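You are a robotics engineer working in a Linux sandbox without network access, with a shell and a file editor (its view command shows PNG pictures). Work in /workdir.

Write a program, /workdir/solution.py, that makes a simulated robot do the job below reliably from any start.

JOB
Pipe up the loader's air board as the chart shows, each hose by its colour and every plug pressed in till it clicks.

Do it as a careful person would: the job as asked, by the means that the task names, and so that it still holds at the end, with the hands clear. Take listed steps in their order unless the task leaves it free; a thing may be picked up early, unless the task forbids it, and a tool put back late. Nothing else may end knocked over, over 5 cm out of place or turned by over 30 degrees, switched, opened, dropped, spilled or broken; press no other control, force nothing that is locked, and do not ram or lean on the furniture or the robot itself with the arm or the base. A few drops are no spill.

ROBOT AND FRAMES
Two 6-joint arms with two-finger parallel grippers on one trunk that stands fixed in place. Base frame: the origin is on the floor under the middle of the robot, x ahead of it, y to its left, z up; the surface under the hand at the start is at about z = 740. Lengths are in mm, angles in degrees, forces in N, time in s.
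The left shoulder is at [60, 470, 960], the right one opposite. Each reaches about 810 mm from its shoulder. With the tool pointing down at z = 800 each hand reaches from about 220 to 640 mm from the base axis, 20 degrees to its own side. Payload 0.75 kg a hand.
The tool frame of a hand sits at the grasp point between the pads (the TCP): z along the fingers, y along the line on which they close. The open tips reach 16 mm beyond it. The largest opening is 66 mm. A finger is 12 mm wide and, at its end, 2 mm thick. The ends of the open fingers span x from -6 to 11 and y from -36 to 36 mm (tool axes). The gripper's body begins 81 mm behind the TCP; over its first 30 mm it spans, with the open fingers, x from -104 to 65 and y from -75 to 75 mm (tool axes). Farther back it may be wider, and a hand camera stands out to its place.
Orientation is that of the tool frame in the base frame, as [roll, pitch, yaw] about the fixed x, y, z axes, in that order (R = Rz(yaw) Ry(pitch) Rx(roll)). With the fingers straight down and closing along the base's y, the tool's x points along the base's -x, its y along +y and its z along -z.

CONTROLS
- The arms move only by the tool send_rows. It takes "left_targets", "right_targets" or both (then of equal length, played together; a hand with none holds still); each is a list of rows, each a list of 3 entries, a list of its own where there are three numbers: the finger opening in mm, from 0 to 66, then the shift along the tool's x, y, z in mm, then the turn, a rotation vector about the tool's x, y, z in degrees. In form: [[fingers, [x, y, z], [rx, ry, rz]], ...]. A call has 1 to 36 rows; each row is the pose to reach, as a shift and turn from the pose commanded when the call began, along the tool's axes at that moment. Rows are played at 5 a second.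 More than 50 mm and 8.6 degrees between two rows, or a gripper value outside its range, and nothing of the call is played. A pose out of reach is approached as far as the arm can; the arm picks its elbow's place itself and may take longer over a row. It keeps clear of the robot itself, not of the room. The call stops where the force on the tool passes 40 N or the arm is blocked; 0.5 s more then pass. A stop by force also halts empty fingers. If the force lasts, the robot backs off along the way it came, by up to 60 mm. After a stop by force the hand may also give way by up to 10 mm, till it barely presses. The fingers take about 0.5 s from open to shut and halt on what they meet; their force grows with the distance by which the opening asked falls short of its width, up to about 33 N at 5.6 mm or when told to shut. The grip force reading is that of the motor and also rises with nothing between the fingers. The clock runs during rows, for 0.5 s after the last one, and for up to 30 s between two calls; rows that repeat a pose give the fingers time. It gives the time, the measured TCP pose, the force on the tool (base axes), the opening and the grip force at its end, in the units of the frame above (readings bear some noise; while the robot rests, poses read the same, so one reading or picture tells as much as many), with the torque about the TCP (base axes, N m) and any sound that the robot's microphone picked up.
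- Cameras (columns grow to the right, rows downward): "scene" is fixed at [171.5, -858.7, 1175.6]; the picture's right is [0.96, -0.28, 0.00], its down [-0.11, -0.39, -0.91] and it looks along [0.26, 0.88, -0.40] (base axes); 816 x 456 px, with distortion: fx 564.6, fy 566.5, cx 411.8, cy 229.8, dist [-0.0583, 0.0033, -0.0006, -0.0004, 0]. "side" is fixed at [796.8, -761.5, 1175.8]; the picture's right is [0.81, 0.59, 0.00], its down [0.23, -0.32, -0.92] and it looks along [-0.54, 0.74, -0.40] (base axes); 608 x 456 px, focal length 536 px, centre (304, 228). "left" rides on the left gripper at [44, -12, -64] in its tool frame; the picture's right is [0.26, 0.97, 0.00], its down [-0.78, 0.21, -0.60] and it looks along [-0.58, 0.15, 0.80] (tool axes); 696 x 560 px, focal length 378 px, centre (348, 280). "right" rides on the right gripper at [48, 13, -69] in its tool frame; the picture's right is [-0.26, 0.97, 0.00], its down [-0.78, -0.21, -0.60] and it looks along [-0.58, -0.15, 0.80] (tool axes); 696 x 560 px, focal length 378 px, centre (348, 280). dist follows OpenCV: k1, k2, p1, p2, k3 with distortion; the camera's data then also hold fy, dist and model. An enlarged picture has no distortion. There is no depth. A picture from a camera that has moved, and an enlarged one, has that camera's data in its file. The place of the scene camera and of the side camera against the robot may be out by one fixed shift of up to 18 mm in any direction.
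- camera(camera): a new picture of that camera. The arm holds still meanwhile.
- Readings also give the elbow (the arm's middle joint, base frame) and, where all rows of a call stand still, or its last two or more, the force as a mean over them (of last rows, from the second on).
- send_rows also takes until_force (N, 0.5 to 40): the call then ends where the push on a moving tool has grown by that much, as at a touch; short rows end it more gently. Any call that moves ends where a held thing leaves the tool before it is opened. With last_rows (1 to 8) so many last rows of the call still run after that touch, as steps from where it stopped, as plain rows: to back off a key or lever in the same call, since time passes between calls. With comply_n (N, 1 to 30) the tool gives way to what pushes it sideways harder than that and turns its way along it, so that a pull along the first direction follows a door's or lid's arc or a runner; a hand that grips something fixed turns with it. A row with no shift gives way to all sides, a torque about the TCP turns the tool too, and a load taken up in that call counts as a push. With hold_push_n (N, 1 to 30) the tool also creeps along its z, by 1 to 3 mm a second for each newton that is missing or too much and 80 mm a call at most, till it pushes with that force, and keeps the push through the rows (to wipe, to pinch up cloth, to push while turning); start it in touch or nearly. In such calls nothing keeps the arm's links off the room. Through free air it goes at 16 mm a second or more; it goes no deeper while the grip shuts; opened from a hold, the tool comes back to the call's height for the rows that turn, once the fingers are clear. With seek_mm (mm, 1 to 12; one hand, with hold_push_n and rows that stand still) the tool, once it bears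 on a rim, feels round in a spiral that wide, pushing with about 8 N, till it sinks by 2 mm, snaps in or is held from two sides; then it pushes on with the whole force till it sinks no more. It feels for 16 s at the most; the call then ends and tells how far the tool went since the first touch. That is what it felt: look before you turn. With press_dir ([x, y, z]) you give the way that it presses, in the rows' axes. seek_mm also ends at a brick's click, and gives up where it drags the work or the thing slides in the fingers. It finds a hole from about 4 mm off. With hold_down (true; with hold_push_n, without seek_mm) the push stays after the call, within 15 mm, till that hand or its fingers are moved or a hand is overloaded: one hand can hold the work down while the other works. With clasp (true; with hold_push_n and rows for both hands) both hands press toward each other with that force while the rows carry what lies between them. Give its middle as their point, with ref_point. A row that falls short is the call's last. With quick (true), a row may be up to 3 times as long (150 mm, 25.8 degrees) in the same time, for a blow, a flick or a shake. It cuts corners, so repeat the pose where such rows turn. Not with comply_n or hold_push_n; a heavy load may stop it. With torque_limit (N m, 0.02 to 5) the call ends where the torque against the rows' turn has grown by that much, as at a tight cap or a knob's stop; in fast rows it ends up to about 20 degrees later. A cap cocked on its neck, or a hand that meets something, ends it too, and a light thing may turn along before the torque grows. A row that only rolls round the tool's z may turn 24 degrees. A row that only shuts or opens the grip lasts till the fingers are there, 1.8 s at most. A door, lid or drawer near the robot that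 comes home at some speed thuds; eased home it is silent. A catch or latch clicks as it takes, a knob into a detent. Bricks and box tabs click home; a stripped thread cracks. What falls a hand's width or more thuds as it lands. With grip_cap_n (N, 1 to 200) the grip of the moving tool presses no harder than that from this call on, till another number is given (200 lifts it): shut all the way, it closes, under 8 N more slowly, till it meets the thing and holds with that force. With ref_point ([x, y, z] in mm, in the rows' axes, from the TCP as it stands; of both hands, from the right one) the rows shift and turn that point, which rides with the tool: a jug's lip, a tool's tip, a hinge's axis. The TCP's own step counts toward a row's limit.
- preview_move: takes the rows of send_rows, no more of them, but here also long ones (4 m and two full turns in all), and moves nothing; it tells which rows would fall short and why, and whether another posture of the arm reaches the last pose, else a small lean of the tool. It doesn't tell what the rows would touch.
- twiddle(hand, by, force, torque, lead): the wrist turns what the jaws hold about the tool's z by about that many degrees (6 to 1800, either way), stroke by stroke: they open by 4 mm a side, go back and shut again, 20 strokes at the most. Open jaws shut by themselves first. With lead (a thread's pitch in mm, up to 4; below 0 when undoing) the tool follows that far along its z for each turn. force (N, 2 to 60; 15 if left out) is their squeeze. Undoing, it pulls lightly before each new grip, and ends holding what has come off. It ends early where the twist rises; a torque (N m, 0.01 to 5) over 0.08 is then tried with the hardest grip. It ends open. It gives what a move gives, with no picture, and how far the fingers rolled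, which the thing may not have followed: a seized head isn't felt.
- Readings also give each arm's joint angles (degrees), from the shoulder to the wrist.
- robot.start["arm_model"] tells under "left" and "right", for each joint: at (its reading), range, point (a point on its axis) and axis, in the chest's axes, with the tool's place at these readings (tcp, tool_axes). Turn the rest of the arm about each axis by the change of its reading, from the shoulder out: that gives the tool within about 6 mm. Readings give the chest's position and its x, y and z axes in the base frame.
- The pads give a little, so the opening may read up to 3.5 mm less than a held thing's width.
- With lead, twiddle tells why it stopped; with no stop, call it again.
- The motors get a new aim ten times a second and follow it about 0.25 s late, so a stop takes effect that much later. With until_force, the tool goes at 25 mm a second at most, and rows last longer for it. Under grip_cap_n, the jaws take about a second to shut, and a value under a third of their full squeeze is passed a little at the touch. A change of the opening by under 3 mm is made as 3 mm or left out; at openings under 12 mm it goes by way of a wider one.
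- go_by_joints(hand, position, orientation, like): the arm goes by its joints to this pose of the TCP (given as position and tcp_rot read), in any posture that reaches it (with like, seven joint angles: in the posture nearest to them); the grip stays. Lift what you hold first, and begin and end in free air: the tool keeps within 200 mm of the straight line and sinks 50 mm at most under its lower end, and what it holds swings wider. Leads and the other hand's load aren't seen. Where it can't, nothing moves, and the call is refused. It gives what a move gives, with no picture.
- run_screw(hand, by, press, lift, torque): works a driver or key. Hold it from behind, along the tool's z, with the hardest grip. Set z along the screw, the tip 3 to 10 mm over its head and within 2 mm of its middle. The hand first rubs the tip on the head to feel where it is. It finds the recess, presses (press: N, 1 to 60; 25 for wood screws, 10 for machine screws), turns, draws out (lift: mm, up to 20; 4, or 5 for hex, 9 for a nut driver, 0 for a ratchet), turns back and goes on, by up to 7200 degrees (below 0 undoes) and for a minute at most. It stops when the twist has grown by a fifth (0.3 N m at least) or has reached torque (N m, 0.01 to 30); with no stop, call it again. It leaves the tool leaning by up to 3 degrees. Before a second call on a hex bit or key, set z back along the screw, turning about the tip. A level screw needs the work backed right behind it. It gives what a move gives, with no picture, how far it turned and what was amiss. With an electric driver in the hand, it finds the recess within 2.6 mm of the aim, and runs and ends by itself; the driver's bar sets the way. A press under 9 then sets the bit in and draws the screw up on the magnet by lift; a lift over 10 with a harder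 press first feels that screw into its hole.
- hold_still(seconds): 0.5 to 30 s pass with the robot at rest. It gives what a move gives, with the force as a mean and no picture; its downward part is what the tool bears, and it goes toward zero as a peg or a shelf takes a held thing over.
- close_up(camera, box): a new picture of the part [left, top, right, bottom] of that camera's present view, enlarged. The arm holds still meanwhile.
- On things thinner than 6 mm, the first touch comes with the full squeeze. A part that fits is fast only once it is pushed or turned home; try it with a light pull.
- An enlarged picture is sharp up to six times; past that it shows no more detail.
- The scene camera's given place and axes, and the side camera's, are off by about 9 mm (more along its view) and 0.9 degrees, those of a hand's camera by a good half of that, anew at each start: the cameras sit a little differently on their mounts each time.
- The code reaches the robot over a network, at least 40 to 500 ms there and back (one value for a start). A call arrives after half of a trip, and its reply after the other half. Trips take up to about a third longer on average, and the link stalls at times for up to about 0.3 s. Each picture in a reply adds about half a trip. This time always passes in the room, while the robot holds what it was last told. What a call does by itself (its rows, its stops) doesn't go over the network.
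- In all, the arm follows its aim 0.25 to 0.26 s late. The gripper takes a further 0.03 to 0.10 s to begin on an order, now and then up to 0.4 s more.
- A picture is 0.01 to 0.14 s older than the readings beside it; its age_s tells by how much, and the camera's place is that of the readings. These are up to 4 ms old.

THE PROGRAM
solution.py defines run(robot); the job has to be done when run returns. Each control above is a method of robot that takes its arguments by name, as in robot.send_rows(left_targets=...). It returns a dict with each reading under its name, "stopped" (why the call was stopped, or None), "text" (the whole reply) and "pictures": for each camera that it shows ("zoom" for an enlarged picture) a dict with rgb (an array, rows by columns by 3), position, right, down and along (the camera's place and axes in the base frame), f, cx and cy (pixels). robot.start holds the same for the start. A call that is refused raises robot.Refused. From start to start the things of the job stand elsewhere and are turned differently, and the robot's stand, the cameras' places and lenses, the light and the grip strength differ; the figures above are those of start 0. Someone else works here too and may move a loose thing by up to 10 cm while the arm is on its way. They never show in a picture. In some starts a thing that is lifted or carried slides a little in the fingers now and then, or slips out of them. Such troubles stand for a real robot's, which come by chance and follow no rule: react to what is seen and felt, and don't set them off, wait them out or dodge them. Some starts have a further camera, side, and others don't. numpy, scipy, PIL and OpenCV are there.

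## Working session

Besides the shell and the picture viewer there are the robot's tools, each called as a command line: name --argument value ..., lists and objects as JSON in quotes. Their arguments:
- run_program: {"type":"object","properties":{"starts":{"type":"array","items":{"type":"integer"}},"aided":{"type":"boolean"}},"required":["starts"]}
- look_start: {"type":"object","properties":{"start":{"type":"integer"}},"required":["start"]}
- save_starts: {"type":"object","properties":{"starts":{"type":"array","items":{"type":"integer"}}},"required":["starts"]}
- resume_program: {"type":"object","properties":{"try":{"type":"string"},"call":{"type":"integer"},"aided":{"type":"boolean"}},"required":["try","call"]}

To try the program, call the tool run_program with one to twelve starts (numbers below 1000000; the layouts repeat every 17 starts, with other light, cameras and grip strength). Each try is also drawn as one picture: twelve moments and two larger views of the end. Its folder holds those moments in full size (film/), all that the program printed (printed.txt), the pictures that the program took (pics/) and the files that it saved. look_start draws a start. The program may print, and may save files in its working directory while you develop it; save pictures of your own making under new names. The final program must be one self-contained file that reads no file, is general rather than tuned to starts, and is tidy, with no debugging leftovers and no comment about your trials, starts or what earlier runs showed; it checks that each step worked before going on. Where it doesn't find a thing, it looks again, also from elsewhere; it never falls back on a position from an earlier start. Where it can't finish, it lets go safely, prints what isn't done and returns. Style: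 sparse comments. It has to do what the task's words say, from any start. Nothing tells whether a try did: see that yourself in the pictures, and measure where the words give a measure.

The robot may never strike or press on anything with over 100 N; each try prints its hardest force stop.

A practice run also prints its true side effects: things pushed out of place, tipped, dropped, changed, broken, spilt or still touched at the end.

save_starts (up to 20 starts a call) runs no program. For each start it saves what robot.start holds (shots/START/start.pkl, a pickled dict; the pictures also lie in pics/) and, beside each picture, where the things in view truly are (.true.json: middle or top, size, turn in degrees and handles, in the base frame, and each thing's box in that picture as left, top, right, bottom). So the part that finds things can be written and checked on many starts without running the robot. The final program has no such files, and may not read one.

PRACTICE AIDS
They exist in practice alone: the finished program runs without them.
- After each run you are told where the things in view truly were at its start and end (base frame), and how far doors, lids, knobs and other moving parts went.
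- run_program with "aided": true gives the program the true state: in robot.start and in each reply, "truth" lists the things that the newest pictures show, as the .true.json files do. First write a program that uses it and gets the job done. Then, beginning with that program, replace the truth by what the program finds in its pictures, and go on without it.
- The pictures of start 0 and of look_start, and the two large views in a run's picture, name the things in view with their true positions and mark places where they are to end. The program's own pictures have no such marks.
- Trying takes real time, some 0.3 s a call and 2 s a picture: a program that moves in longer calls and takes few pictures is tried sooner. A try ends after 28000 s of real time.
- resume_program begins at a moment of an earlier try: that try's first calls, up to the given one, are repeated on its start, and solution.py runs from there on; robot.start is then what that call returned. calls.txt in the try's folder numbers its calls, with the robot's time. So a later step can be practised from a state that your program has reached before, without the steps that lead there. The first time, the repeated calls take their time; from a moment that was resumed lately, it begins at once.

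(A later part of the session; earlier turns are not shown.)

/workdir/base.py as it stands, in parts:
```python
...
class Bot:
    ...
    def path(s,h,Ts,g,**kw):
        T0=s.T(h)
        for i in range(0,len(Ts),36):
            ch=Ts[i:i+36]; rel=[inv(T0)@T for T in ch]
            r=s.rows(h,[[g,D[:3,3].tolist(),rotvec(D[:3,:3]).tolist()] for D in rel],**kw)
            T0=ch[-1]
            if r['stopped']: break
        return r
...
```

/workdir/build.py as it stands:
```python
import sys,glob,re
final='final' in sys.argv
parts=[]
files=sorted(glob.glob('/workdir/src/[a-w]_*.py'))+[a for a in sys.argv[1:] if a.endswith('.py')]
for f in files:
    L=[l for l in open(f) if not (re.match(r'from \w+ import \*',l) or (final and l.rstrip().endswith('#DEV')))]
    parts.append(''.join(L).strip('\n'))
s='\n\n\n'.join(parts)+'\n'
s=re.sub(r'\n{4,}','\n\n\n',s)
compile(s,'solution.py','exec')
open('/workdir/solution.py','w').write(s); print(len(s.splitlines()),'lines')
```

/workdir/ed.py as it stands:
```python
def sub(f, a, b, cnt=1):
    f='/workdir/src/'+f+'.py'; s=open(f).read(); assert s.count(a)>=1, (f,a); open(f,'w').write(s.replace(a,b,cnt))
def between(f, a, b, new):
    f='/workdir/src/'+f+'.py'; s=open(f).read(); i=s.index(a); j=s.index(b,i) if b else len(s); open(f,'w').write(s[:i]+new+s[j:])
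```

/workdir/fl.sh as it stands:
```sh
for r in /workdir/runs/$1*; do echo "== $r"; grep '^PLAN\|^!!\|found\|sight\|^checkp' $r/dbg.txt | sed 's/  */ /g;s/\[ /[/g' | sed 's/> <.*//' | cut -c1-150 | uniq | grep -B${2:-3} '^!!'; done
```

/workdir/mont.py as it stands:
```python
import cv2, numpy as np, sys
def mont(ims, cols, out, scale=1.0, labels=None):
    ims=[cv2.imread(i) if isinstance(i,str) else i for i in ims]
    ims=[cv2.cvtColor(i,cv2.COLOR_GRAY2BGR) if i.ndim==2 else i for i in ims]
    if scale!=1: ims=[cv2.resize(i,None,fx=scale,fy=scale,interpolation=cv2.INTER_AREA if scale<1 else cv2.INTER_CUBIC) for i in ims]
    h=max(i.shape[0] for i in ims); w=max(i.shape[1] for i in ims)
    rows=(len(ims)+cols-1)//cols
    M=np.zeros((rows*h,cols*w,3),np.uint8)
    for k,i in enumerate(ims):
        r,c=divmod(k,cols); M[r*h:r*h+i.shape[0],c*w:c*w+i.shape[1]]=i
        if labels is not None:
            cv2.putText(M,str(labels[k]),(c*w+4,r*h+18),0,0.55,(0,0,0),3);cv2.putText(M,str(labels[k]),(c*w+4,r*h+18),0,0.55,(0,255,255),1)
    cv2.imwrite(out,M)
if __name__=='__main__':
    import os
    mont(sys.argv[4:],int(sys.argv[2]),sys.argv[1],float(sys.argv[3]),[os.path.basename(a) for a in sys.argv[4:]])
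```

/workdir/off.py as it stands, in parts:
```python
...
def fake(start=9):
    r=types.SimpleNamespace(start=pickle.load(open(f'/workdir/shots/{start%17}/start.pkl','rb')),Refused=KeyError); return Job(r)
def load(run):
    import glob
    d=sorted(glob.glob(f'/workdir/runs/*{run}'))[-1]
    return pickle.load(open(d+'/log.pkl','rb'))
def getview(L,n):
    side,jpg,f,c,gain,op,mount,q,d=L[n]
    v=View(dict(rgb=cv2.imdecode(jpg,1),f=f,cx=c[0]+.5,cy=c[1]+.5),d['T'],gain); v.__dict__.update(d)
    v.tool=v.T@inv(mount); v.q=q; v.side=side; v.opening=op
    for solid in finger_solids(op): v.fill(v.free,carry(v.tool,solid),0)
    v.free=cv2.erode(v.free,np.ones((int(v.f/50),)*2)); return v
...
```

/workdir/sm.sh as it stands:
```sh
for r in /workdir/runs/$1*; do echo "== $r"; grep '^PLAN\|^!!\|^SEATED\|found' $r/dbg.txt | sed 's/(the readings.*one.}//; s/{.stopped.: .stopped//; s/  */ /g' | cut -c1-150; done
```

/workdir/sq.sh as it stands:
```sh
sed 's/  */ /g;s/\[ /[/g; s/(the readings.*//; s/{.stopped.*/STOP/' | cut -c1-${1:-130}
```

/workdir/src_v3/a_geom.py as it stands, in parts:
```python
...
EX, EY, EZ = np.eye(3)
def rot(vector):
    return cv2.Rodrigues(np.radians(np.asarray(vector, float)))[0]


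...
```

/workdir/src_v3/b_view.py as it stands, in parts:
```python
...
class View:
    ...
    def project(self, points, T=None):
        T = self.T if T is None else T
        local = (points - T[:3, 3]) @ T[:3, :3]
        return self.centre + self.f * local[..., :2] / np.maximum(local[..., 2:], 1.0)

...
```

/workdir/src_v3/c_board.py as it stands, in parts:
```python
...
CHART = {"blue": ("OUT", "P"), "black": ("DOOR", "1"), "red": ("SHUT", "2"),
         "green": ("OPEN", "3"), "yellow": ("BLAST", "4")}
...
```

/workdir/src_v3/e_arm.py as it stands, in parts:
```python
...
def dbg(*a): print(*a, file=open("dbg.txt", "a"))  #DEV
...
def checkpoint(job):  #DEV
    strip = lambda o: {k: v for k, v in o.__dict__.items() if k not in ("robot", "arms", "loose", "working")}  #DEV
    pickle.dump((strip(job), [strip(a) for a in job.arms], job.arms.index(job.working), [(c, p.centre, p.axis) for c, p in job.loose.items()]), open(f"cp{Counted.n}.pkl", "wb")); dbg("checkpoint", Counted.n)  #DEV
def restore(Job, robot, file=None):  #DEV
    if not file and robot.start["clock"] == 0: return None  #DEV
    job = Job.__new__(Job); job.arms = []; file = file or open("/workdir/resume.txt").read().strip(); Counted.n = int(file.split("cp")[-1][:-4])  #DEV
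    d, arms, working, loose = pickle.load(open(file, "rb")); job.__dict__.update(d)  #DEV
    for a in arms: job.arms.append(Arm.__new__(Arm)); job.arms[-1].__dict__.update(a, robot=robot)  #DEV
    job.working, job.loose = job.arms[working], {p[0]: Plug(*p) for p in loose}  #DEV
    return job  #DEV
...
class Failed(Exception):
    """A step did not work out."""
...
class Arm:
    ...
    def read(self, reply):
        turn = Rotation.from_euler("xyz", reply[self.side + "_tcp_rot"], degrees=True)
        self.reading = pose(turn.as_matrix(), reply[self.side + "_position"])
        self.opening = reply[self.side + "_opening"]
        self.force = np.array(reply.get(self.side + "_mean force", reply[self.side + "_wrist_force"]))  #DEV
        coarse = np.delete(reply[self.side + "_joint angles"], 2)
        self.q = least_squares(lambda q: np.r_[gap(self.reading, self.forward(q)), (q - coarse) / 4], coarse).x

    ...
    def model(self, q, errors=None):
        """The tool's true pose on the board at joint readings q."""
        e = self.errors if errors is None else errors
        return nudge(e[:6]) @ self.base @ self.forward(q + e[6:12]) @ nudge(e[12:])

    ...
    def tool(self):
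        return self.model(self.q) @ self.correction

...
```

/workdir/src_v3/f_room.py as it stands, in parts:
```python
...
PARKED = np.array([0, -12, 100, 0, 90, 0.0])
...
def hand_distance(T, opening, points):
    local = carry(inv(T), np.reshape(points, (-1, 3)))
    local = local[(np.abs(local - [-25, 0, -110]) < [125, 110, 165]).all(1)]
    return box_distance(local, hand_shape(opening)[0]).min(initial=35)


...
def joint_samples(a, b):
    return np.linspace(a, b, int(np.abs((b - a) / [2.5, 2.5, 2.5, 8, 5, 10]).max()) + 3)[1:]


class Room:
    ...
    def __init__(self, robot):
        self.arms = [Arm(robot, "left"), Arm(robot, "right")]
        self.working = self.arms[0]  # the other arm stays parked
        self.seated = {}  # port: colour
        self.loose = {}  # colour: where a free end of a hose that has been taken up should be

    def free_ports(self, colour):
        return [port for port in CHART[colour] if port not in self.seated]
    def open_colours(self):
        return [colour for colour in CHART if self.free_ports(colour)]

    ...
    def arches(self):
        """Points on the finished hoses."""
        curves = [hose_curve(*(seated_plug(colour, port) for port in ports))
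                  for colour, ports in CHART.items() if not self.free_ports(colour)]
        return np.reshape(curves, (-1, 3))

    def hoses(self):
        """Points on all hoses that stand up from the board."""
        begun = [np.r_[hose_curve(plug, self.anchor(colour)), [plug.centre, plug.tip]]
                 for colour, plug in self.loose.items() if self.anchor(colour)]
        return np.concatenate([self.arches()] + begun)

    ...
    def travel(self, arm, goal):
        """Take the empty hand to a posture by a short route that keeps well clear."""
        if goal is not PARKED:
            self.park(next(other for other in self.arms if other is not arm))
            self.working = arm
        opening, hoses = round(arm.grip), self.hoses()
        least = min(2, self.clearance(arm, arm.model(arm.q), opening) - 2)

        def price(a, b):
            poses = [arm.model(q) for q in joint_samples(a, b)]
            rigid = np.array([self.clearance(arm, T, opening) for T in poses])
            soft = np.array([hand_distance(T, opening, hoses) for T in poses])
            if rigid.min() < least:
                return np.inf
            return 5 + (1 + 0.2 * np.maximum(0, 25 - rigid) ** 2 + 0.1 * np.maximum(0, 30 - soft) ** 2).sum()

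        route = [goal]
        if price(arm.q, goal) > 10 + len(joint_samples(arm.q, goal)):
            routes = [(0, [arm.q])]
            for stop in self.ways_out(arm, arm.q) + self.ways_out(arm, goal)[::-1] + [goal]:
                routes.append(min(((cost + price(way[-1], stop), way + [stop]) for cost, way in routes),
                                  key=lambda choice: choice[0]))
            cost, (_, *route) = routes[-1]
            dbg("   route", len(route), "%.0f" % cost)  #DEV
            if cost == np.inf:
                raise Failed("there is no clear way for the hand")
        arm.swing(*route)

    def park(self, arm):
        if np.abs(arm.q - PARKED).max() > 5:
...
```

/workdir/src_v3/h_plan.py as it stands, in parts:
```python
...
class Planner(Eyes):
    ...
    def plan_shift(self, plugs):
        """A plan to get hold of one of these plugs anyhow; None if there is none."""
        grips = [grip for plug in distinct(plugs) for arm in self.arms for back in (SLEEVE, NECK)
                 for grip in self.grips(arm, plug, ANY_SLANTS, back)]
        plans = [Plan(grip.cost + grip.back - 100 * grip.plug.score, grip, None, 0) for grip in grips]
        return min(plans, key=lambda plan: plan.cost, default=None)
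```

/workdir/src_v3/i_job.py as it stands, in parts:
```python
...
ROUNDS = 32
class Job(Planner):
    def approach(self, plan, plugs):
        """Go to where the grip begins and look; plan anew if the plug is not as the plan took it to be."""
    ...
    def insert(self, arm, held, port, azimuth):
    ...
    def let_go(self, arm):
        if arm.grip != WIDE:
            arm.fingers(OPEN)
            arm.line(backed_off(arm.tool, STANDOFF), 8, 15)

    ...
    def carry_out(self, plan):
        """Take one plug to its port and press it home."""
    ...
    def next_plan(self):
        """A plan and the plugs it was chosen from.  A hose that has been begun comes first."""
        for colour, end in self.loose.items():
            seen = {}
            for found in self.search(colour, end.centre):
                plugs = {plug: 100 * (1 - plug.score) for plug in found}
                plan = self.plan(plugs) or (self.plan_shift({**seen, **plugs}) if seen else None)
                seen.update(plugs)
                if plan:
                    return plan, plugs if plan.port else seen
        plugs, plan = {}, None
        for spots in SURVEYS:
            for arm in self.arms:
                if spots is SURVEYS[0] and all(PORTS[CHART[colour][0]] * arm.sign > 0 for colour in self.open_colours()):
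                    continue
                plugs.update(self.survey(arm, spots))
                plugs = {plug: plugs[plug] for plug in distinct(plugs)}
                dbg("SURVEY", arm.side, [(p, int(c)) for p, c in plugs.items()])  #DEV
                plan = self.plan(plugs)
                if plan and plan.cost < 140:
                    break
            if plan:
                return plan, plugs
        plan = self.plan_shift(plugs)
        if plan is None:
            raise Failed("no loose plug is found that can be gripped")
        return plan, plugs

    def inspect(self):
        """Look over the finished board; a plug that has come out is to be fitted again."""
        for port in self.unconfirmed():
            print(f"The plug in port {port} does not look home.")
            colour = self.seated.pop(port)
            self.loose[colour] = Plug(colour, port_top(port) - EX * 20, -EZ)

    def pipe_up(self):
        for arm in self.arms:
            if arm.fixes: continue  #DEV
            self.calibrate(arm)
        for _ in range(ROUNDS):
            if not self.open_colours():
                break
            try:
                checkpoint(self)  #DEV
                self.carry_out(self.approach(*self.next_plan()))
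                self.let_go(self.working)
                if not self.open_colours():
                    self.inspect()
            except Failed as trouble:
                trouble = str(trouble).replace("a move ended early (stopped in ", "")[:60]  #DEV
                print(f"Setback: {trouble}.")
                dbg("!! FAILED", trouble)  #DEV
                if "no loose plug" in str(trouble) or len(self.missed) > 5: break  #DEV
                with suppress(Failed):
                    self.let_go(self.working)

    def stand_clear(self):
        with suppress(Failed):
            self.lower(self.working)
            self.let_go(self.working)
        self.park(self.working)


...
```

```bash
cd /workdir && python3 - <<'E'
from ed import *
sub('i_job','''        plan = self.plan_shift(plugs)
        if plan is None:
            raise Failed("no loose plug is found that can be gripped")
        return plan, plugs
''','''        return self.plan_shift(plugs), plugs
''')
sub('i_job','"""A plan and the plugs it was chosen from.','"""A plan, or None, and the plugs it was chosen from.')
sub('i_job','Look over the finished board;','Look over the board;')
between('i_job','        for _ in range(ROUNDS):','    def stand_clear','''        fruitless = 0
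        for _ in range(ROUNDS):
            try:
                checkpoint(self)  #DEV
                plan, plugs = self.next_plan()
                if plan:
                    self.carry_out(self.approach(plan, plugs))
                    self.let_go(self.working)
                else:
                    print("No loose plug is found that can be gripped.")
                    dbg("!! FAILED no plan")  #DEV
                    fruitless += 1
                if not plan or not self.open_colours():
                    self.inspect()
            except Failed as trouble:
                trouble = str(trouble).replace("a move ended early (stopped in ", "")[:60]  #DEV
                print(f"Setback: {trouble}.")
                dbg("!! FAILED", trouble)  #DEV
                if len(self.missed) > 7: break  #DEV
                with suppress(Failed):
                    self.let_go(self.working)
            if not self.open_colours() or fruitless == 3:
                break

''')
E
python3 build.py
```

```text
1584 lines
```

run_program --starts '[35,38,39,43,44,45,46]'

```text
start 35: the program ran to its end; ended at 1144 s after 564 calls; force stops 0; side effects: none; picture: runs/026_start35/film.png
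truly, at the start (base frame, mm): blue air hose middle [301.0, 120.0, 744.0]; blue hose plug middle [394.0, 172.0, 747.0], turned -88.0 degrees; blue hose plug middle [397.0, 76.0, 747.0], turned -88.0 degrees; black air hose middle [331.0, 286.0, 744.0]; black hose plug middle [431.0, 322.0, 747.0], turned -97.0 degrees; black hose plug middle [419.0, 227.0, 747.0], turned -97.0 degrees; red air hose middle [314.0, -162.0, 744.0]; red hose plug middle [418.0, -144.0, 747.0], turned -107.0 degrees; red hose plug middle [390.0, -236.0, 747.0], turned -107.0 degrees; green air hose middle [278.0, -358.0, 744.0]; green hose plug middle [383.0, -351.0, 747.0], turned -113.0 degrees; green hose plug middle [346.0, -439.0, 747.0], turned -113.0 degrees; yellow air hose middle [307.0, -14.0, 744.0]; yellow hose plug middle [411.0, 10.0, 747.0], turned -104.0 degrees; yellow hose plug middle [387.0, -84.0, 747.0], turned -104.0 degrees
truly, at the end (base frame, mm): blue air hose middle [538.0, 128.0, 891.0]; blue hose plug middle [535.0, 40.0, 804.0], turned 51.0 degrees; blue hose plug middle [535.0, 219.0, 804.0], turned 59.0 degrees; black air hose middle [537.0, 60.0, 896.0]; black hose plug middle [535.0, -5.0, 804.0], turned 62.0 degrees; black hose plug middle [535.0, 125.0, 804.0], turned 64.0 degrees; red air hose middle [540.0, -152.0, 887.0]; red hose plug middle [535.0, -254.0, 804.0], turned 117.0 degrees; red hose plug middle [535.0, -51.0, 804.0], turned 120.0 degrees; green air hose middle [533.0, -153.0, 898.0]; green hose plug middle [535.0, -210.0, 805.0], turned 107.0 degrees; green hose plug middle [535.0, -95.0, 804.0], turned 107.0 degrees; yellow air hose middle [540.0, -234.0, 890.0]; yellow hose plug middle [535.0, -329.0, 804.0], turned 115.0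 degrees; yellow hose plug middle [535.0, -141.0, 804.0], turned 116.0 degrees
open: []

start 38: the program ran to its end; ended at 1144 s after 584 calls; force stops 0; side effects: none; picture: runs/026_start38/film.png
truly, at the start (base frame, mm): blue air hose middle [343.0, 147.0, 747.0]; blue hose plug middle [437.0, 98.0, 748.0], turned -145.0 degrees; blue hose plug middle [358.0, 42.0, 747.0], turned -145.0 degrees; black air hose middle [359.0, 160.0, 744.0]; black hose plug middle [421.0, 246.0, 747.0], turned -62.0 degrees; black hose plug middle [465.0, 160.0, 747.0], turned -62.0 degrees; red air hose middle [304.0, -246.0, 744.0]; red hose plug middle [384.0, -176.0, 747.0], turned -76.0 degrees; red hose plug middle [407.0, -269.0, 747.0], turned -76.0 degrees; green air hose middle [334.0, -447.0, 744.0]; green hose plug middle [433.0, -410.0, 747.0], turned -96.0 degrees; green hose plug middle [422.0, -505.0, 747.0], turned -96.0 degrees; yellow air hose middle [385.0, -86.0, 744.0]; yellow hose plug middle [484.0, -51.0, 747.0], turned -98.0 degrees; yellow hose plug middle [472.0, -146.0, 747.0], turned -98.0 degrees
truly, at the end (base frame, mm): blue air hose middle [591.0, 78.0, 891.0]; blue hose plug middle [585.0, -10.0, 805.0], turned 50.0 degrees; blue hose plug middle [585.0, 169.0, 804.0], turned 49.0 degrees; black air hose middle [582.0, 10.0, 896.0]; black hose plug middle [584.0, -55.0, 804.0], turned 58.0 degrees; black hose plug middle [585.0, 75.0, 804.0], turned 53.0 degrees; red air hose middle [583.0, -201.0, 886.0]; red hose plug middle [585.0, -304.0, 804.0], turned 124.0 degrees; red hose plug middle [585.0, -100.0, 804.0], turned 120.0 degrees; green air hose middle [587.0, -203.0, 897.0]; green hose plug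 middle [585.0, -260.0, 804.0], turned 124.0 degrees; green hose plug middle [585.0, -145.0, 804.0], turned 104.0 degrees; yellow air hose middle [594.0, -283.0, 889.0]; yellow hose plug middle [585.0, -380.0, 804.0], turned 132.0 degrees; yellow hose plug middle [585.0, -190.0, 804.0], turned 120.0 degrees
open: []

start 39: the program ran to its end; ended at 1422 s after 684 calls; force stops 6, the hardest at 40 N; side effects: none; picture: runs/026_start39/film.png
truly, at the start (base frame, mm): blue air hose middle [294.0, 75.0, 744.0]; blue hose plug middle [400.0, 83.0, 747.0], turned -112.0 degrees; blue hose plug middle [363.0, -6.0, 747.0], turned -112.0 degrees; black air hose middle [370.0, 138.0, 744.0]; black hose plug middle [445.0, 187.0, 747.0], turned -71.0 degrees; black hose plug middle [477.0, 96.0, 747.0], turned -71.0 degrees; red air hose middle [321.0, -283.0, 748.0]; red hose plug middle [373.0, -197.0, 747.0], turned -58.0 degrees; red hose plug middle [419.0, -254.0, 748.0], turned -47.0 degrees; green air hose middle [311.0, -342.0, 744.0]; green hose plug middle [417.0, -348.0, 747.0], turned -120.0 degrees; green hose plug middle [369.0, -431.0, 747.0], turned -120.0 degrees; yellow air hose middle [346.0, -76.0, 744.0]; yellow hose plug middle [447.0, -43.0, 747.0], turned -99.0 degrees; yellow hose plug middle [432.0, -138.0, 747.0], turned -99.0 degrees
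truly, at the end (base frame, mm): blue air hose middle [589.0, 78.0, 891.0]; blue hose plug middle [585.0, -9.0, 804.0], turned 52.0 degrees; blue hose plug middle [585.0, 170.0, 804.0], turned 41.0 degrees; black air hose middle [580.0, -12.0, 891.0]; black hose plug middle [585.0, -55.0, 804.0], turned 78.0 degrees; black hose plug middle [585.0, 75.0, 804.0], turned 54.0 degrees; red air hose middle [586.0, -200.0, 886.0]; red hose plug middle [585.0, -304.0, 804.0], turned 139.0 degrees; red hose plug middle [585.0, -100.0, 804.0], turned 109.0 degrees; green air hose middle [565.0, -183.0, 875.0]; green hose plug middle [586.0, -145.0, 804.0], turned 65.0 degrees; green hose plug middle [585.0, -260.0, 804.0], turned -49.0 degrees; yellow air hose middle [595.0, -282.0, 889.0]; yellow hose plug middle [585.0, -379.0, 804.0], turned 131.0 degrees; yellow hose plug middle [585.0, -190.0, 804.0], turned 107.0 degrees
Setback: row 27 (right hand): the force on the tool passed its limit .
Setback: row 7 (right hand): the force on the tool passed its limit a.
Setback: row 5 (right hand): the force on the tool passed its limit a.
Setback: row 5 (right hand): the force on the tool passed its limit a.
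Setback: row 6 (right hand): the force on the tool passed its limit a.
The plug in port 3 does not look home.
The plug in port OPEN does not look home.
open: []

start 43: the program ran to its end; ended at 1002 s after 527 calls; force stops 0; side effects: none; picture: runs/026_start43/film.png
truly, at the start (base frame, mm): blue air hose middle [284.0, 75.0, 746.0]; blue hose plug middle [352.0, 146.0, 747.0], turned -73.0 degrees; blue hose plug middle [388.0, 81.0, 748.0], turned -62.0 degrees; black air hose middle [338.0, 416.0, 744.0]; black hose plug middle [432.0, 466.0, 747.0], turned -89.0 degrees; black hose plug middle [433.0, 370.0, 747.0], turned -89.0 degrees; red air hose middle [328.0, -142.0, 749.0]; red hose plug middle [413.0, -92.0, 747.0], turned -79.0 degrees; red hose plug middle [431.0, -186.0, 747.0], turned -80.0 degrees; green air hose middle [257.0, -202.0, 744.0]; green hose plug middle [362.0, -192.0, 747.0], turned -112.0 degrees; green hose plug middle [327.0, -281.0, 747.0], turned -112.0 degrees; yellow air hose middle [303.0, 66.0, 744.0]; yellow hose plug middle [409.0, 102.0, 747.0], turned -100.0 degrees; yellow hose plug middle [377.0, -21.0, 747.0], turned -115.0 degrees
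truly, at the end (base frame, mm): blue air hose middle [542.0, 228.0, 890.0]; blue hose plug middle [535.0, 140.0, 804.0], turned 61.0 degrees; blue hose plug middle [535.0, 320.0, 804.0], turned 55.0 degrees; black air hose middle [534.0, 160.0, 896.0]; black hose plug middle [535.0, 95.0, 804.0], turned 59.0 degrees; black hose plug middle [535.0, 225.0, 804.0], turned 55.0 degrees; red air hose middle [542.0, -59.0, 885.0]; red hose plug middle [535.0, -154.0, 804.0], turned 131.0 degrees; red hose plug middle [535.0, 49.0, 804.0], turned 135.0 degrees; green air hose middle [534.0, -52.0, 897.0]; green hose plug middle [535.0, -110.0, 804.0], turned 111.0 degrees; green hose plug middle [535.0, 5.0, 804.0], turned 123.0 degrees; yellow air hose middle [540.0, -136.0, 890.0]; yellow hose plug middle [535.0, -229.0, 805.0], turned 75.0 degrees; yellow hose plug middle [535.0, -41.0, 804.0], turned 57.0 degrees
open: []

start 44: the program ran to its end; ended at 1063 s after 553 calls; force stops 0; side effects: none; picture: runs/026_start44/film.png
truly, at the start (base frame, mm): blue air hose middle [264.0, 121.0, 745.0]; blue hose plug middle [370.0, 142.0, 747.0], turned -107.0 degrees; blue hose plug middle [337.0, 39.0, 748.0], turned -113.0 degrees; black air hose middle [301.0, 314.0, 744.0]; black hose plug middle [406.0, 327.0, 747.0], turned -110.0 degrees; black hose plug middle [374.0, 236.0, 747.0], turned -110.0 degrees; red air hose middle [286.0, -214.0, 744.0]; red hose plug middle [361.0, -139.0, 747.0], turned -72.0 degrees; red hose plug middle [391.0, -231.0, 747.0], turned -72.0 degrees; green air hose middle [282.0, -404.0, 744.0]; green hose plug middle [370.0, -345.0, 747.0], turned -84.0 degrees; green hose plug middle [381.0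, -441.0, 747.0], turned -83.0 degrees; yellow air hose middle [322.0, 21.0, 744.0]; yellow hose plug middle [410.0, 80.0, 747.0], turned -83.0 degrees; yellow hose plug middle [421.0, -16.0, 747.0], turned -83.0 degrees
truly, at the end (base frame, mm): blue air hose middle [536.0, 132.0, 888.0]; blue hose plug middle [535.0, 220.0, 804.0], turned 130.0 degrees; blue hose plug middle [535.0, 40.0, 804.0], turned 133.0 degrees; black air hose middle [537.0, 59.0, 896.0]; black hose plug middle [535.0, -5.0, 804.0], turned 48.0 degrees; black hose plug middle [535.0, 125.0, 804.0], turned 55.0 degrees; red air hose middle [534.0, -151.0, 886.0]; red hose plug middle [535.0, -254.0, 804.0], turned 123.0 degrees; red hose plug middle [535.0, -50.0, 804.0], turned 115.0 degrees; green air hose middle [541.0, -151.0, 897.0]; green hose plug middle [535.0, -210.0, 804.0], turned 138.0 degrees; green hose plug middle [535.0, -95.0, 804.0], turned 113.0 degrees; yellow air hose middle [542.0, -233.0, 889.0]; yellow hose plug middle [535.0, -330.0, 804.0], turned 142.0 degrees; yellow hose plug middle [535.0, -140.0, 804.0], turned 106.0 degrees
Setback: row 10 (left hand): the held thing left the tool; the comman.
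open: []

start 45: the program ran to its end; ended at 1341 s after 588 calls; force stops 0; side effects: none; picture: runs/026_start45/film.png
truly, at the start (base frame, mm): blue air hose middle [271.0, 155.0, 744.0]; blue hose plug middle [376.0, 171.0, 747.0], turned -108.0 degrees; blue hose plug middle [345.0, 80.0, 747.0], turned -108.0 degrees; black air hose middle [261.0, 263.0, 744.0]; black hose plug middle [345.0, 328.0, 747.0], turned -79.0 degrees; black hose plug middle [363.0, 234.0, 747.0], turned -79.0 degrees; red air hose middle [281.0, -164.0, 744.0]; red hose plug middle [386.0, -149.0, 747.0], turned -109.0 degrees; red hose plug middle [355.0, -240.0, 747.0], turned -109.0 degrees; green air hose middle [244.0, -342.0, 744.0]; green hose plug middle [333.0, -285.0, 747.0], turned -84.0 degrees; green hose plug middle [343.0, -380.0, 747.0], turned -84.0 degrees; yellow air hose middle [310.0, -36.0, 744.0]; yellow hose plug middle [390.0, 34.0, 747.0], turned -75.0 degrees; yellow hose plug middle [414.0, -59.0, 747.0], turned -75.0 degrees
truly, at the end (base frame, mm): blue air hose middle [544.0, 129.0, 886.0]; blue hose plug middle [535.0, 220.0, 804.0], turned 116.0 degrees; blue hose plug middle [535.0, 41.0, 804.0], turned 114.0 degrees; black air hose middle [534.0, 62.0, 896.0]; black hose plug middle [535.0, -5.0, 804.0], turned 82.0 degrees; black hose plug middle [535.0, 125.0, 804.0], turned 95.0 degrees; red air hose middle [539.0, -150.0, 886.0]; red hose plug middle [535.0, -254.0, 804.0], turned 136.0 degrees; red hose plug middle [535.0, -50.0, 804.0], turned 107.0 degrees; green air hose middle [517.0, -164.0, 884.0]; green hose plug middle [535.0, -95.0, 804.0], turned 70.0 degrees; green hose plug middle [535.0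, -210.0, 804.0], turned 63.0 degrees; yellow air hose middle [541.0, -235.0, 889.0]; yellow hose plug middle [535.0, -329.0, 804.0], turned 61.0 degrees; yellow hose plug middle [535.0, -140.0, 804.0], turned 56.0 degrees
open: []

start 46: the program ran to its end; ended at 1230 s after 611 calls; force stops 0; side effects: none; picture: runs/026_start46/film.png
truly, at the start (base frame, mm): blue air hose middle [270.0, -21.0, 744.0]; blue hose plug middle [351.0, 48.0, 747.0], turned -75.0 degrees; blue hose plug middle [372.0, -40.0, 747.0], turned -73.0 degrees; black air hose middle [238.0, 116.0, 744.0]; black hose plug middle [314.0, 189.0, 747.0], turned -73.0 degrees; black hose plug middle [342.0, 98.0, 747.0], turned -73.0 degrees; red air hose middle [290.0, -313.0, 744.0]; red hose plug middle [366.0, -240.0, 747.0], turned -73.0 degrees; red hose plug middle [394.0, -332.0, 747.0], turned -73.0 degrees; green air hose middle [236.0, -424.0, 744.0]; green hose plug middle [340.0, -407.0, 747.0], turned -108.0 degrees; green hose plug middle [311.0, -499.0, 747.0], turned -107.0 degrees; yellow air hose middle [303.0, -46.0, 746.0]; yellow hose plug middle [409.0, -17.0, 747.0], turned -102.0 degrees; yellow hose plug middle [378.0, -129.0, 748.0], turned -112.0 degrees
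truly, at the end (base frame, mm): blue air hose middle [539.0, 32.0, 891.0]; blue hose plug middle [535.0, -59.0, 804.0], turned 125.0 degrees; blue hose plug middle [535.0, 120.0, 804.0], turned 115.0 degrees; black air hose middle [544.0, -24.0, 878.0]; black hose plug middle [535.0, 24.0, 804.0], turned 94.0 degrees; black hose plug middle [535.0, -104.0, 804.0], turned 105.0 degrees; red air hose middle [542.0, -253.0, 886.0]; red hose plug middle [535.0, -354.0, 804.0], turned 61.0 degrees; red hose plug middle [535.0, -150.0, 804.0], turned 62.0 degrees; green air hose middle [517.0, -264.0, 886.0]; green hose plug middle [535.0, -195.0, 804.0], turned 69.0 degrees; green hose plug middle [535.0, -310.0, 804.0], turned 49.0 degrees; yellow air hose middle [542.0, -335.0, 889.0]; yellow hose plug middle [535.0, -429.0, 804.0], turned 69.0 degrees; yellow hose plug middle [535.0, -240.0, 804.0], turned 56.0 degrees
Setback: row 9 (right hand): the held thing left the tool; the comman.
open: []
```

```bash
cd /workdir; sh sm.sh 026_start39 | grep -v "found \[" | sh sq.sh 170 | tail -42
```

```text
PLAN right <red [-65. -157.7 -23.6] [19 -20 -96] 0.74> cost 36 slant 55 port 2 az 5 2 [80.7 31.5 -50. ] [28.7 29.9 133.3 5.8 -42.1 -18.9]
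SEATED 2
PLAN left <blue [-224.3 94.8 -44.3] [92 -38 -1] 0.88> cost 208 slant 63 port OUT az -40 2 [37.8 -25.8 -88.9] [65. 35. 94.9 -29.4 28.5 -113.6]
SEATED OUT
 found+ [<blue [-63.2 226.6 -24.8] [16 24 -96] 0.65>]
PLAN left <blue [-63.2 226.6 -24.8] [16 24 -96] 0.65> cost 52 slant 55 port P az -20 2 [83. -21.7 -51.4] [50. 36.4 113.6 53.6 -38.1 -47.2]
SEATED P
PLAN right <green [-219. -330.1 -44.2] [86 -50 0] 0.87> cost 216 slant 63 port OPEN az -35 2 [39.3 -22.8 -89.1] [28.2 7.8 146.7 -69.8 25.9 -58.2]
SEATED OPEN
 found+ []
 found+ [<green [-56.8 -210.1 -27.5] [-4 30 -95] 0.56>]
PLAN right <green [-56.8 -210.1 -27.5] [-4 30 -95] 0.56> cost 50 slant 55 port 3 az 0 2 [78. 1.8 -62.5] [30.7 26.1 128.9 43.7 -29.9 0.5]
SEATED 3
PLAN left <black [-112.7 198.8 -44.1] [95 30 0] 0.88> cost 175 slant 63 port DOOR az -40 2 [42.9 13.6 -89.3] [54.8 43.2 78.9 -32.7 53.1 -89.5]
SEATED DOOR
 found+ [<black [-84. 101.3 -24.9] [-17 10 -98] 0.78>]
PLAN right <black [-84. 101.3 -24.9] [-17 10 -98] 0.78> cost 31 slant 55 port 1 az 0 2 [70.3 15.7 -69.3] [59.4 46.8 77.7 -63.4 37.4 102.7]
!! stop stopped in row 27 (right hand): the force on the tool passed its limit at 40 N 
!! FAILED row 27 (right hand): the force on the tool passed its limit 
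!! stop stopped in row 7 (right hand): the force on the tool passed its limit at 40 N 
!! FAILED row 7 (right hand): the force on the tool passed its limit a
!! stop stopped in row 5 (right hand): the force on the tool passed its limit at 40 N 
!! FAILED row 5 (right hand): the force on the tool passed its limit a
!! stop stopped in row 5 (right hand): the force on the tool passed its limit at 40 N 
!! FAILED row 5 (right hand): the force on the tool passed its limit a
!! stop stopped in row 8 (right hand): the force on the tool passed its limit at 40 N 
!! stop stopped in row 6 (right hand): the force on the tool passed its limit at 40 N 
!! FAILED row 6 (right hand): the force on the tool passed its limit a
 found+ []
!! renew command
 found+ [<black [-60. 156.5 -29.9] [4 65 -76] 0.49>]
PLAN right <black [-60. 156.5 -29.9] [4 65 -76] 0.49> cost 108 slant 48 port 1 az 0 2 [76.8 38.8 -51. ] [58.3 53. 77.7 -104.8 27.7 171.4]
PLAN right <black [-59.1 156.9 -30.2] [13 64 -76] 0.51> cost 168 slant 40 port 1 az 5 2 [73. 36.3 -57.9] [57.7 52.6 74.2 -86.7 25.6 157.9]
SEATED 1
 found+ []
 found+ [<green [-80.5 -121.9 -26.6] [-45 -5 -89] 0.82>]
PLAN right <green [-80.5 -121.9 -26.6] [-45 -5 -89] 0.82> cost 168 slant 55 port OPEN az 0 2 [28.2 50.6 -81.5] [18.3 27.4 109.1 54.7 29.3 -62.3]
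SEATED OPEN
 found+ []
 found+ [<green [0.4 -45.1 16.5] [2 4 -100] 0.72>]
PLAN right <green [0.4 -45.1 16.5] [2 4 -100] 0.72> cost 0 slant 55 port 3 az 0 2 [83.1 2.4 -55.6] [46.4 37.4 95.6 -92.6 36.3 123.4]
SEATED 3
```

View /workdir/runs/026_start39/film.png

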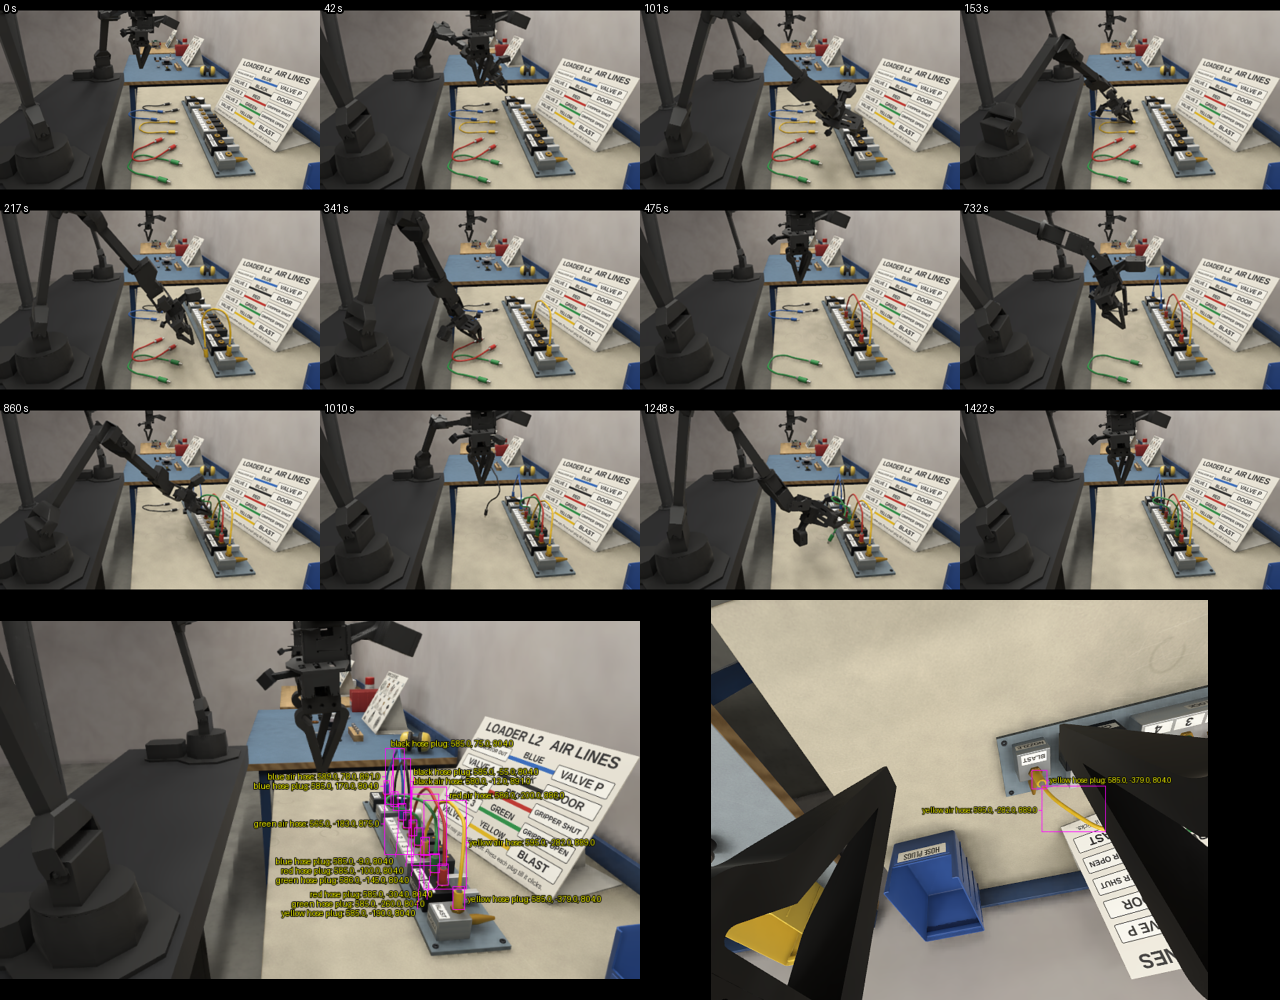

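```bash
cd /workdir && awk '/PLAN right <black \[-84/{f=1} f{print; n++} n>42{exit}' runs/026_start39/dbg.txt | sed 's/{.stopped.*}/STOP/' | sh sq.sh 170; grep -c . runs/026_start39/calls.txt
```

```text
PLAN right <black [-84. 101.3 -24.9] [-17 10 -98] 0.78> cost 31 slant 55 port 1 az 0 2 [70.3 15.7 -69.3] [59.4 46.8 77.7 -63.4 37.4 102.7]
 swing left [0. -12. 100. 0. 90. 0.] [-1.3 -0.5 0.3 1.1 0. -1.5]
 reply 1076.3 STOP [9.6 5.1 -1.4]
!! stop stopped in row 27 (right hand): the force on the tool passed its limit at 40 N 
 swing right [59.4 46.8 77.7 -63.4 37.4 102.7] [-8.3 -0.6 0. -0.3 3.1 -1.7]
!! FAILED row 27 (right hand): the force on the tool passed its limit 
 follow 1078.8 6 [1 -1 1 1 1 1] [-131 11 26 -112 15 44] [9.7 -11.6 -0.8]
 follow 1080.4 1 [1 -1 -1 1 -1 -1] [-119 9 12 -106 24 36] [9.3 -10.4 0.2]
checkpoint 516
 reply 1082.3 STOP [17.6 16.3 -5.2]
!! stop stopped in row 7 (right hand): the force on the tool passed its limit at 40 N 
 swing right [60.8 52.3 57.8 -38.9 57.7 79.1] [-8.7 -3.7 9. -9.7 -3.3 6.7]
!! FAILED row 7 (right hand): the force on the tool passed its limit a
 follow 1084.9 6 [1 -1 1 1 1 1] [-179 -38 74 -154 -38 29] [14.1 -15.5 2.5]
 follow 1086.6 2 [1 1 -1 1 1 -1] [-165 -52 85 -178 -2 44] [13.2 -16. 3.7]
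 follow 1088.3 2 [1 1 -1 1 0 -1] [-161 -48 60 -144 22 0] [12.7 -15.5 4.1]
checkpoint 520
 reply 1089.8 STOP [18. 16.7 -5.9]
!! stop stopped in row 5 (right hand): the force on the tool passed its limit at 40 N 
 swing right [60.8 52.3 57.8 -38.9 57.7 79.1] [-8.4 -4.5 7.3 -7.2 0.7 3.9]
!! FAILED row 5 (right hand): the force on the tool passed its limit a
 follow 1092.4 6 [1 -1 1 1 1 1] [-241 -4 20 -30 26 -33] [16.3 -20.1 -0.2]
 follow 1094.3 3 [1 1 -1 1 -1 1] [-241 -8 6 -30 -29 15] [17.3 -17.7 1.1]
 follow 1096.2 3 [1 1 -1 1 1 -1] [-245 -11 -20 -28 35 -44] [17.6 -19.1 2.8]
checkpoint 524
 reply 1097.8 STOP [13.7 12.2 -1. ]
!! stop stopped in row 5 (right hand): the force on the tool passed its limit at 40 N 
 swing right [60.8 52.3 57.8 -38.9 57.7 79.1] [-8.6 -6. 5.8 -4.2 3.9 2.1]
!! FAILED row 5 (right hand): the force on the tool passed its limit a
 reply 1100.1 STOP [1.8 0.3 0. ]
!! stop stopped in row 8 (right hand): the force on the tool passed its limit at 40 N 
 follow 1100.1 6 [1 -1 1 1 1 1] [-288 193 -41 -41 -25 -8] [20.5 -21.7 -16.1]
checkpoint 526
 reply 1101.9 STOP [16.8 15.5 -3. ]
!! stop stopped in row 6 (right hand): the force on the tool passed its limit at 40 N 
 swing right [60.8 52.3 57.8 -38.9 57.7 79.1] [-8.1 -2.2 2.1 -2.7 4. 0.1]
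!! FAILED row 6 (right hand): the force on the tool passed its limit a
 follow 1104.4 6 [1 -1 1 1 1 1] [-142 51 -23 -10 20 -20] [10.2 -11.2 -3.8]
 follow 1105.9 1 [1 -1 1 1 -1 1] [-138 11 17 -12 30 -16] [9.1 -12.2 -2. ]
 reply 1107.4 {'heard': 'pop'} [8.5 5.5 -7.4]
 follow 1107.4 1 [1 -1 -1 1 -1 1] [215 -99 1 142 -43 134] [-18. 19.4 7.6]
checkpoint 530
 swing right [60.8 52.3 57.8 -38.9 57.7 79.1] [1.8 -0.6 -0.6 1.3 0.7 0.4]
684
```

```bash
cd /workdir && grep -n "look\|PLAN right <black\|pop" runs/026_start39/dbg.txt | awk '/PLAN right <black \[-84/{print prev2; print prev; f=1} {prev2=prev; prev=$0} f{print; if(++n>3) exit}' | cut -c1-60; cat > tmp/z7.py <<'E'
import sys; sys.path.insert(0,'/workdir')
from off import *
import glob
ims=[];lab=[]
job=fake(); job.seated={p:c for c,ps in CHART.items() for p in ps}
def dr(v):
    im=np.clip(v.rgb[...,::-1],0,255).astype(np.uint8).copy()
    for p in v.project(job.arches()): cv2.circle(im,tuple(p.astype(int)),2,(255,0,255),-1)
    return im[::-1,::-1].copy() if v.T[2,1]>.2 else im
lines=open('/workdir/runs/026_start39/dbg.txt').read().split('\n'); L=load('026_start39')
i=[k for k,l in enumerate(lines) if l.startswith('SEATED 3')][0]
n0=[int(l.split()[1]) for l in lines[:i] if l.startswith('   look')][-1]
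for n in (n0,n0+3): ims.append(dr(getview(L,n))); lab.append('39:%d'%n)
for r in (45,46):
    L=load('026_start%d'%r); ns=[int(l.split()[1]) for l in open('/workdir/runs/026_start%d/dbg.txt'%r) if l.startswith('INSPECT')]
    for n in ns[:2]: ims.append(dr(getview(L,n))); lab.append('%d:%d'%(r,n))
mont(ims,3,'/workdir/tmp/a.png',.62,lab)
job=restore(Job,None,'/workdir/runs/026_start39/cp516.pkl'); arm=job.arms[1]
for q in joint_samples(PARKED,np.array([59.4,46.8,77.7,-63.4,37.4,102.7]))[10:]:
    T=arm.model(q); print(T[:3,3],'%.0f'%hand_distance(T,28,job.hoses()))
E
python3 tmp/z7.py
```

```text
634:   look 142 left met 0.65 [-0.2  0.  -0.3  0.1  0.   0. 
651:   look 143 left met 0.68 [ 0.1  0.3 -0.   0.1  0.1  0.1
654:PLAN right <black [-84.  101.3 -24.9] [-17  10 -98] 0.78
693:   reply 1107.4 {'heard': 'pop'} [ 8.5  5.5 -7.4]
697:   look 144 right met 0.57 [-0.1  0.2 -0.1 -0.  -0.  -0.
703:   look 145 right met 0.65 [-0.1  0.6  0.2  0.2 -0.   0.
[ -80.5 -245.9  192.6] 35
[ -72.1 -226.5  183.1] 35
[ -65.  -205.9  173.3] 35
[ -59.3 -184.   163.2] 35
[ -55.3 -161.1  152.8] 35
[ -53.  -137.3  141.9] 35
[ -52.5 -112.6  130.6] 35
[-54.  -87.3 118.9] 35
[-57.5 -61.5 106.7] 35
[-63.2 -35.5  93.9] 35
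[-71.   -9.3  80.7] 35
[-81.2  16.7  66.9] 35
[-93.5  42.4  52.6] 34
[-108.2   67.5   37.6] 24
[-125.1   91.8   22.1] 35
```

View /workdir/tmp/a.png

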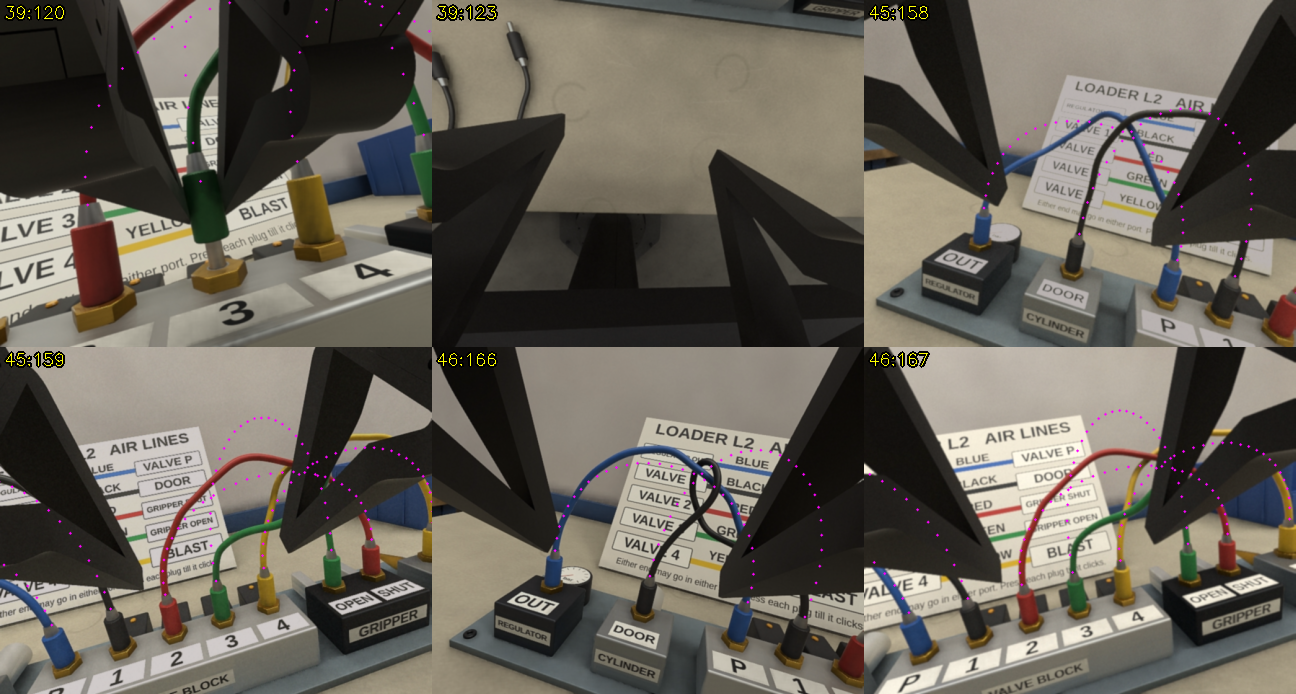

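```bash
cd /workdir && python3 - <<'E'
from ed import *
sub('f_room','''        opening, hoses = round(arm.grip), self.hoses()
''','''        leaning = [(self.arches() - EZ * 35) @ rot(EY * lean) + EZ * 35 for lean in (20, 40)]
        opening, hoses = round(arm.grip), np.vstack([self.hoses(), *leaning, *self.snags])
''')
sub('f_room','''        arm.swing(*route)

    def park''','''        for q in route:
            came_from = arm.q
            try:
                arm.swing(q)
            except Failed:
                self.snags.append(arm.tool[:3, 3])
                arm.swing(came_from)
                raise

    def park''')
sub('f_room','''has been taken up should be
''','''has been taken up should be
        self.snags = []  # places where a hand was stopped on its way
''')
E
python3 build.py; cat > tmp/z8.py <<'E'
import sys; sys.path.insert(0,'/workdir')
from off import *
import time
job=restore(Job,None,'/workdir/runs/026_start39/cp516.pkl'); arm=job.arms[1]; job.snags=[]
print(((job.arches() - EZ * 35) @ rot(EY * 40) + EZ * 35)[15::30])
def swing(*r):
    for q in r:
        print('->',arm.model(q)[:3,3], np.array([arm.model(p)[:3,3] for p in joint_samples(arm.q,q)]).max(0)); arm.q=q
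arm.swing=swing; arm.q=PARKED.copy()
t=time.time(); job.travel(arm,np.array([59.4,46.8,77.7,-63.4,37.4,102.7])); print(time.time()-t)
job.travel(arm,PARKED)
E
python3 tmp/z8.py; for s in 44 45 46 35 38 43; do sh fl.sh 026_start$s 0 | sh sq.sh 110; done
```

```text
1593 lines
[[ -63.2  175.3  110.4]
 [ -53.6  -97.2   98.9]
 [ -82.5  -99.5  133.3]
 [ -58.4 -180.1  104.6]]
-> [-125.1   91.8  142.1] [-72.2  91.8 280.5]
-> [-125.1   91.8   22.1] [-121.5   93.5  122.7]
0.2660064697265625
-> [-125.1   91.8  142.1] [-121.5   93.5  142.1]
-> [-223.6 -367.9  284.9] [-72.2  66.7 284.9]
== /workdir/runs/026_start44
!! stop stopped in row 10 (left hand): the held thing left the tool; the commanded pose is now the measured on
!! FAILED row 10 (left hand): the held thing left the tool; the comman
--
!! renew command
== /workdir/runs/026_start45
!! no click <blue [0. 90.3 17.7] [4 0 -100] 0.86> [55.7 52. 70.6 105.1 -43.5 -77.3]
== /workdir/runs/026_start46
!! stop stopped in row 9 (right hand): the held thing left the tool; the commanded pose is now the measured on
!! FAILED row 9 (right hand): the held thing left the tool; the comman
--
!! renew command
--
!! no click <yellow [-0.4 -279.9 16.1] [9 -1 -100] 0.81> [5.9 25.5 131. 9.4 -32.4 -3.5]
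== /workdir/runs/026_start35
!! no click <red [-0.1 -205.3 17.3] [6 5 -100] 0.86> [17.3 29.5 119. -42.6 -27.9 24.1]
--
!! no click <yellow [0.3 -280.3 17.8] [5 5 -100] 0.63> [5.1 27.8 122. 120.4 32.2 -149.1]
--
!! no click <yellow [-1.9 -281.7 18.5] [15 12 -98] 0.62> [6.1 26.6 121.1 115.8 27.4 -143.4]
--
!! no click <green [-1. -160.1 15.8] [6 2 -100] 0.74> [32.8 33.9 118.6 17.1 -36.3 -11.1]
--
!! no click <green [-1. -45.1 18.1] [8 0 -100] 0.94> [51.1 43.8 86.6 -80.3 38.5 110.1]
== /workdir/runs/026_start38
!! no click <blue [-0.6 90.4 17.6] [2 -3 -100] 0.75> [47.7 56.3 61.4 118.2 -20. -110. ]
--
!! no click <blue [-1.1 90.4 15.5] [6 -4 -100] 0.78> [47.7 57. 59.6 124.8 -21.5 -117.4]
== /workdir/runs/026_start43
!! no click <red [0.1 -205.3 15.5] [3 5 -100] 0.87> [27.8 35.4 106.9 141.4 22.8 -149.7]
--
!! no click <red [-1.4 -0.9 18.2] [9 6 -99] 0.83> [52.2 54.9 64.5 111.3 -17.7 -97.2]
--
!! no click <yellow [-0.8 -280.2 16.2] [7 0 -100] 0.74> [37.3 32.8 111.3 -108.6 32.8 138.4]
```

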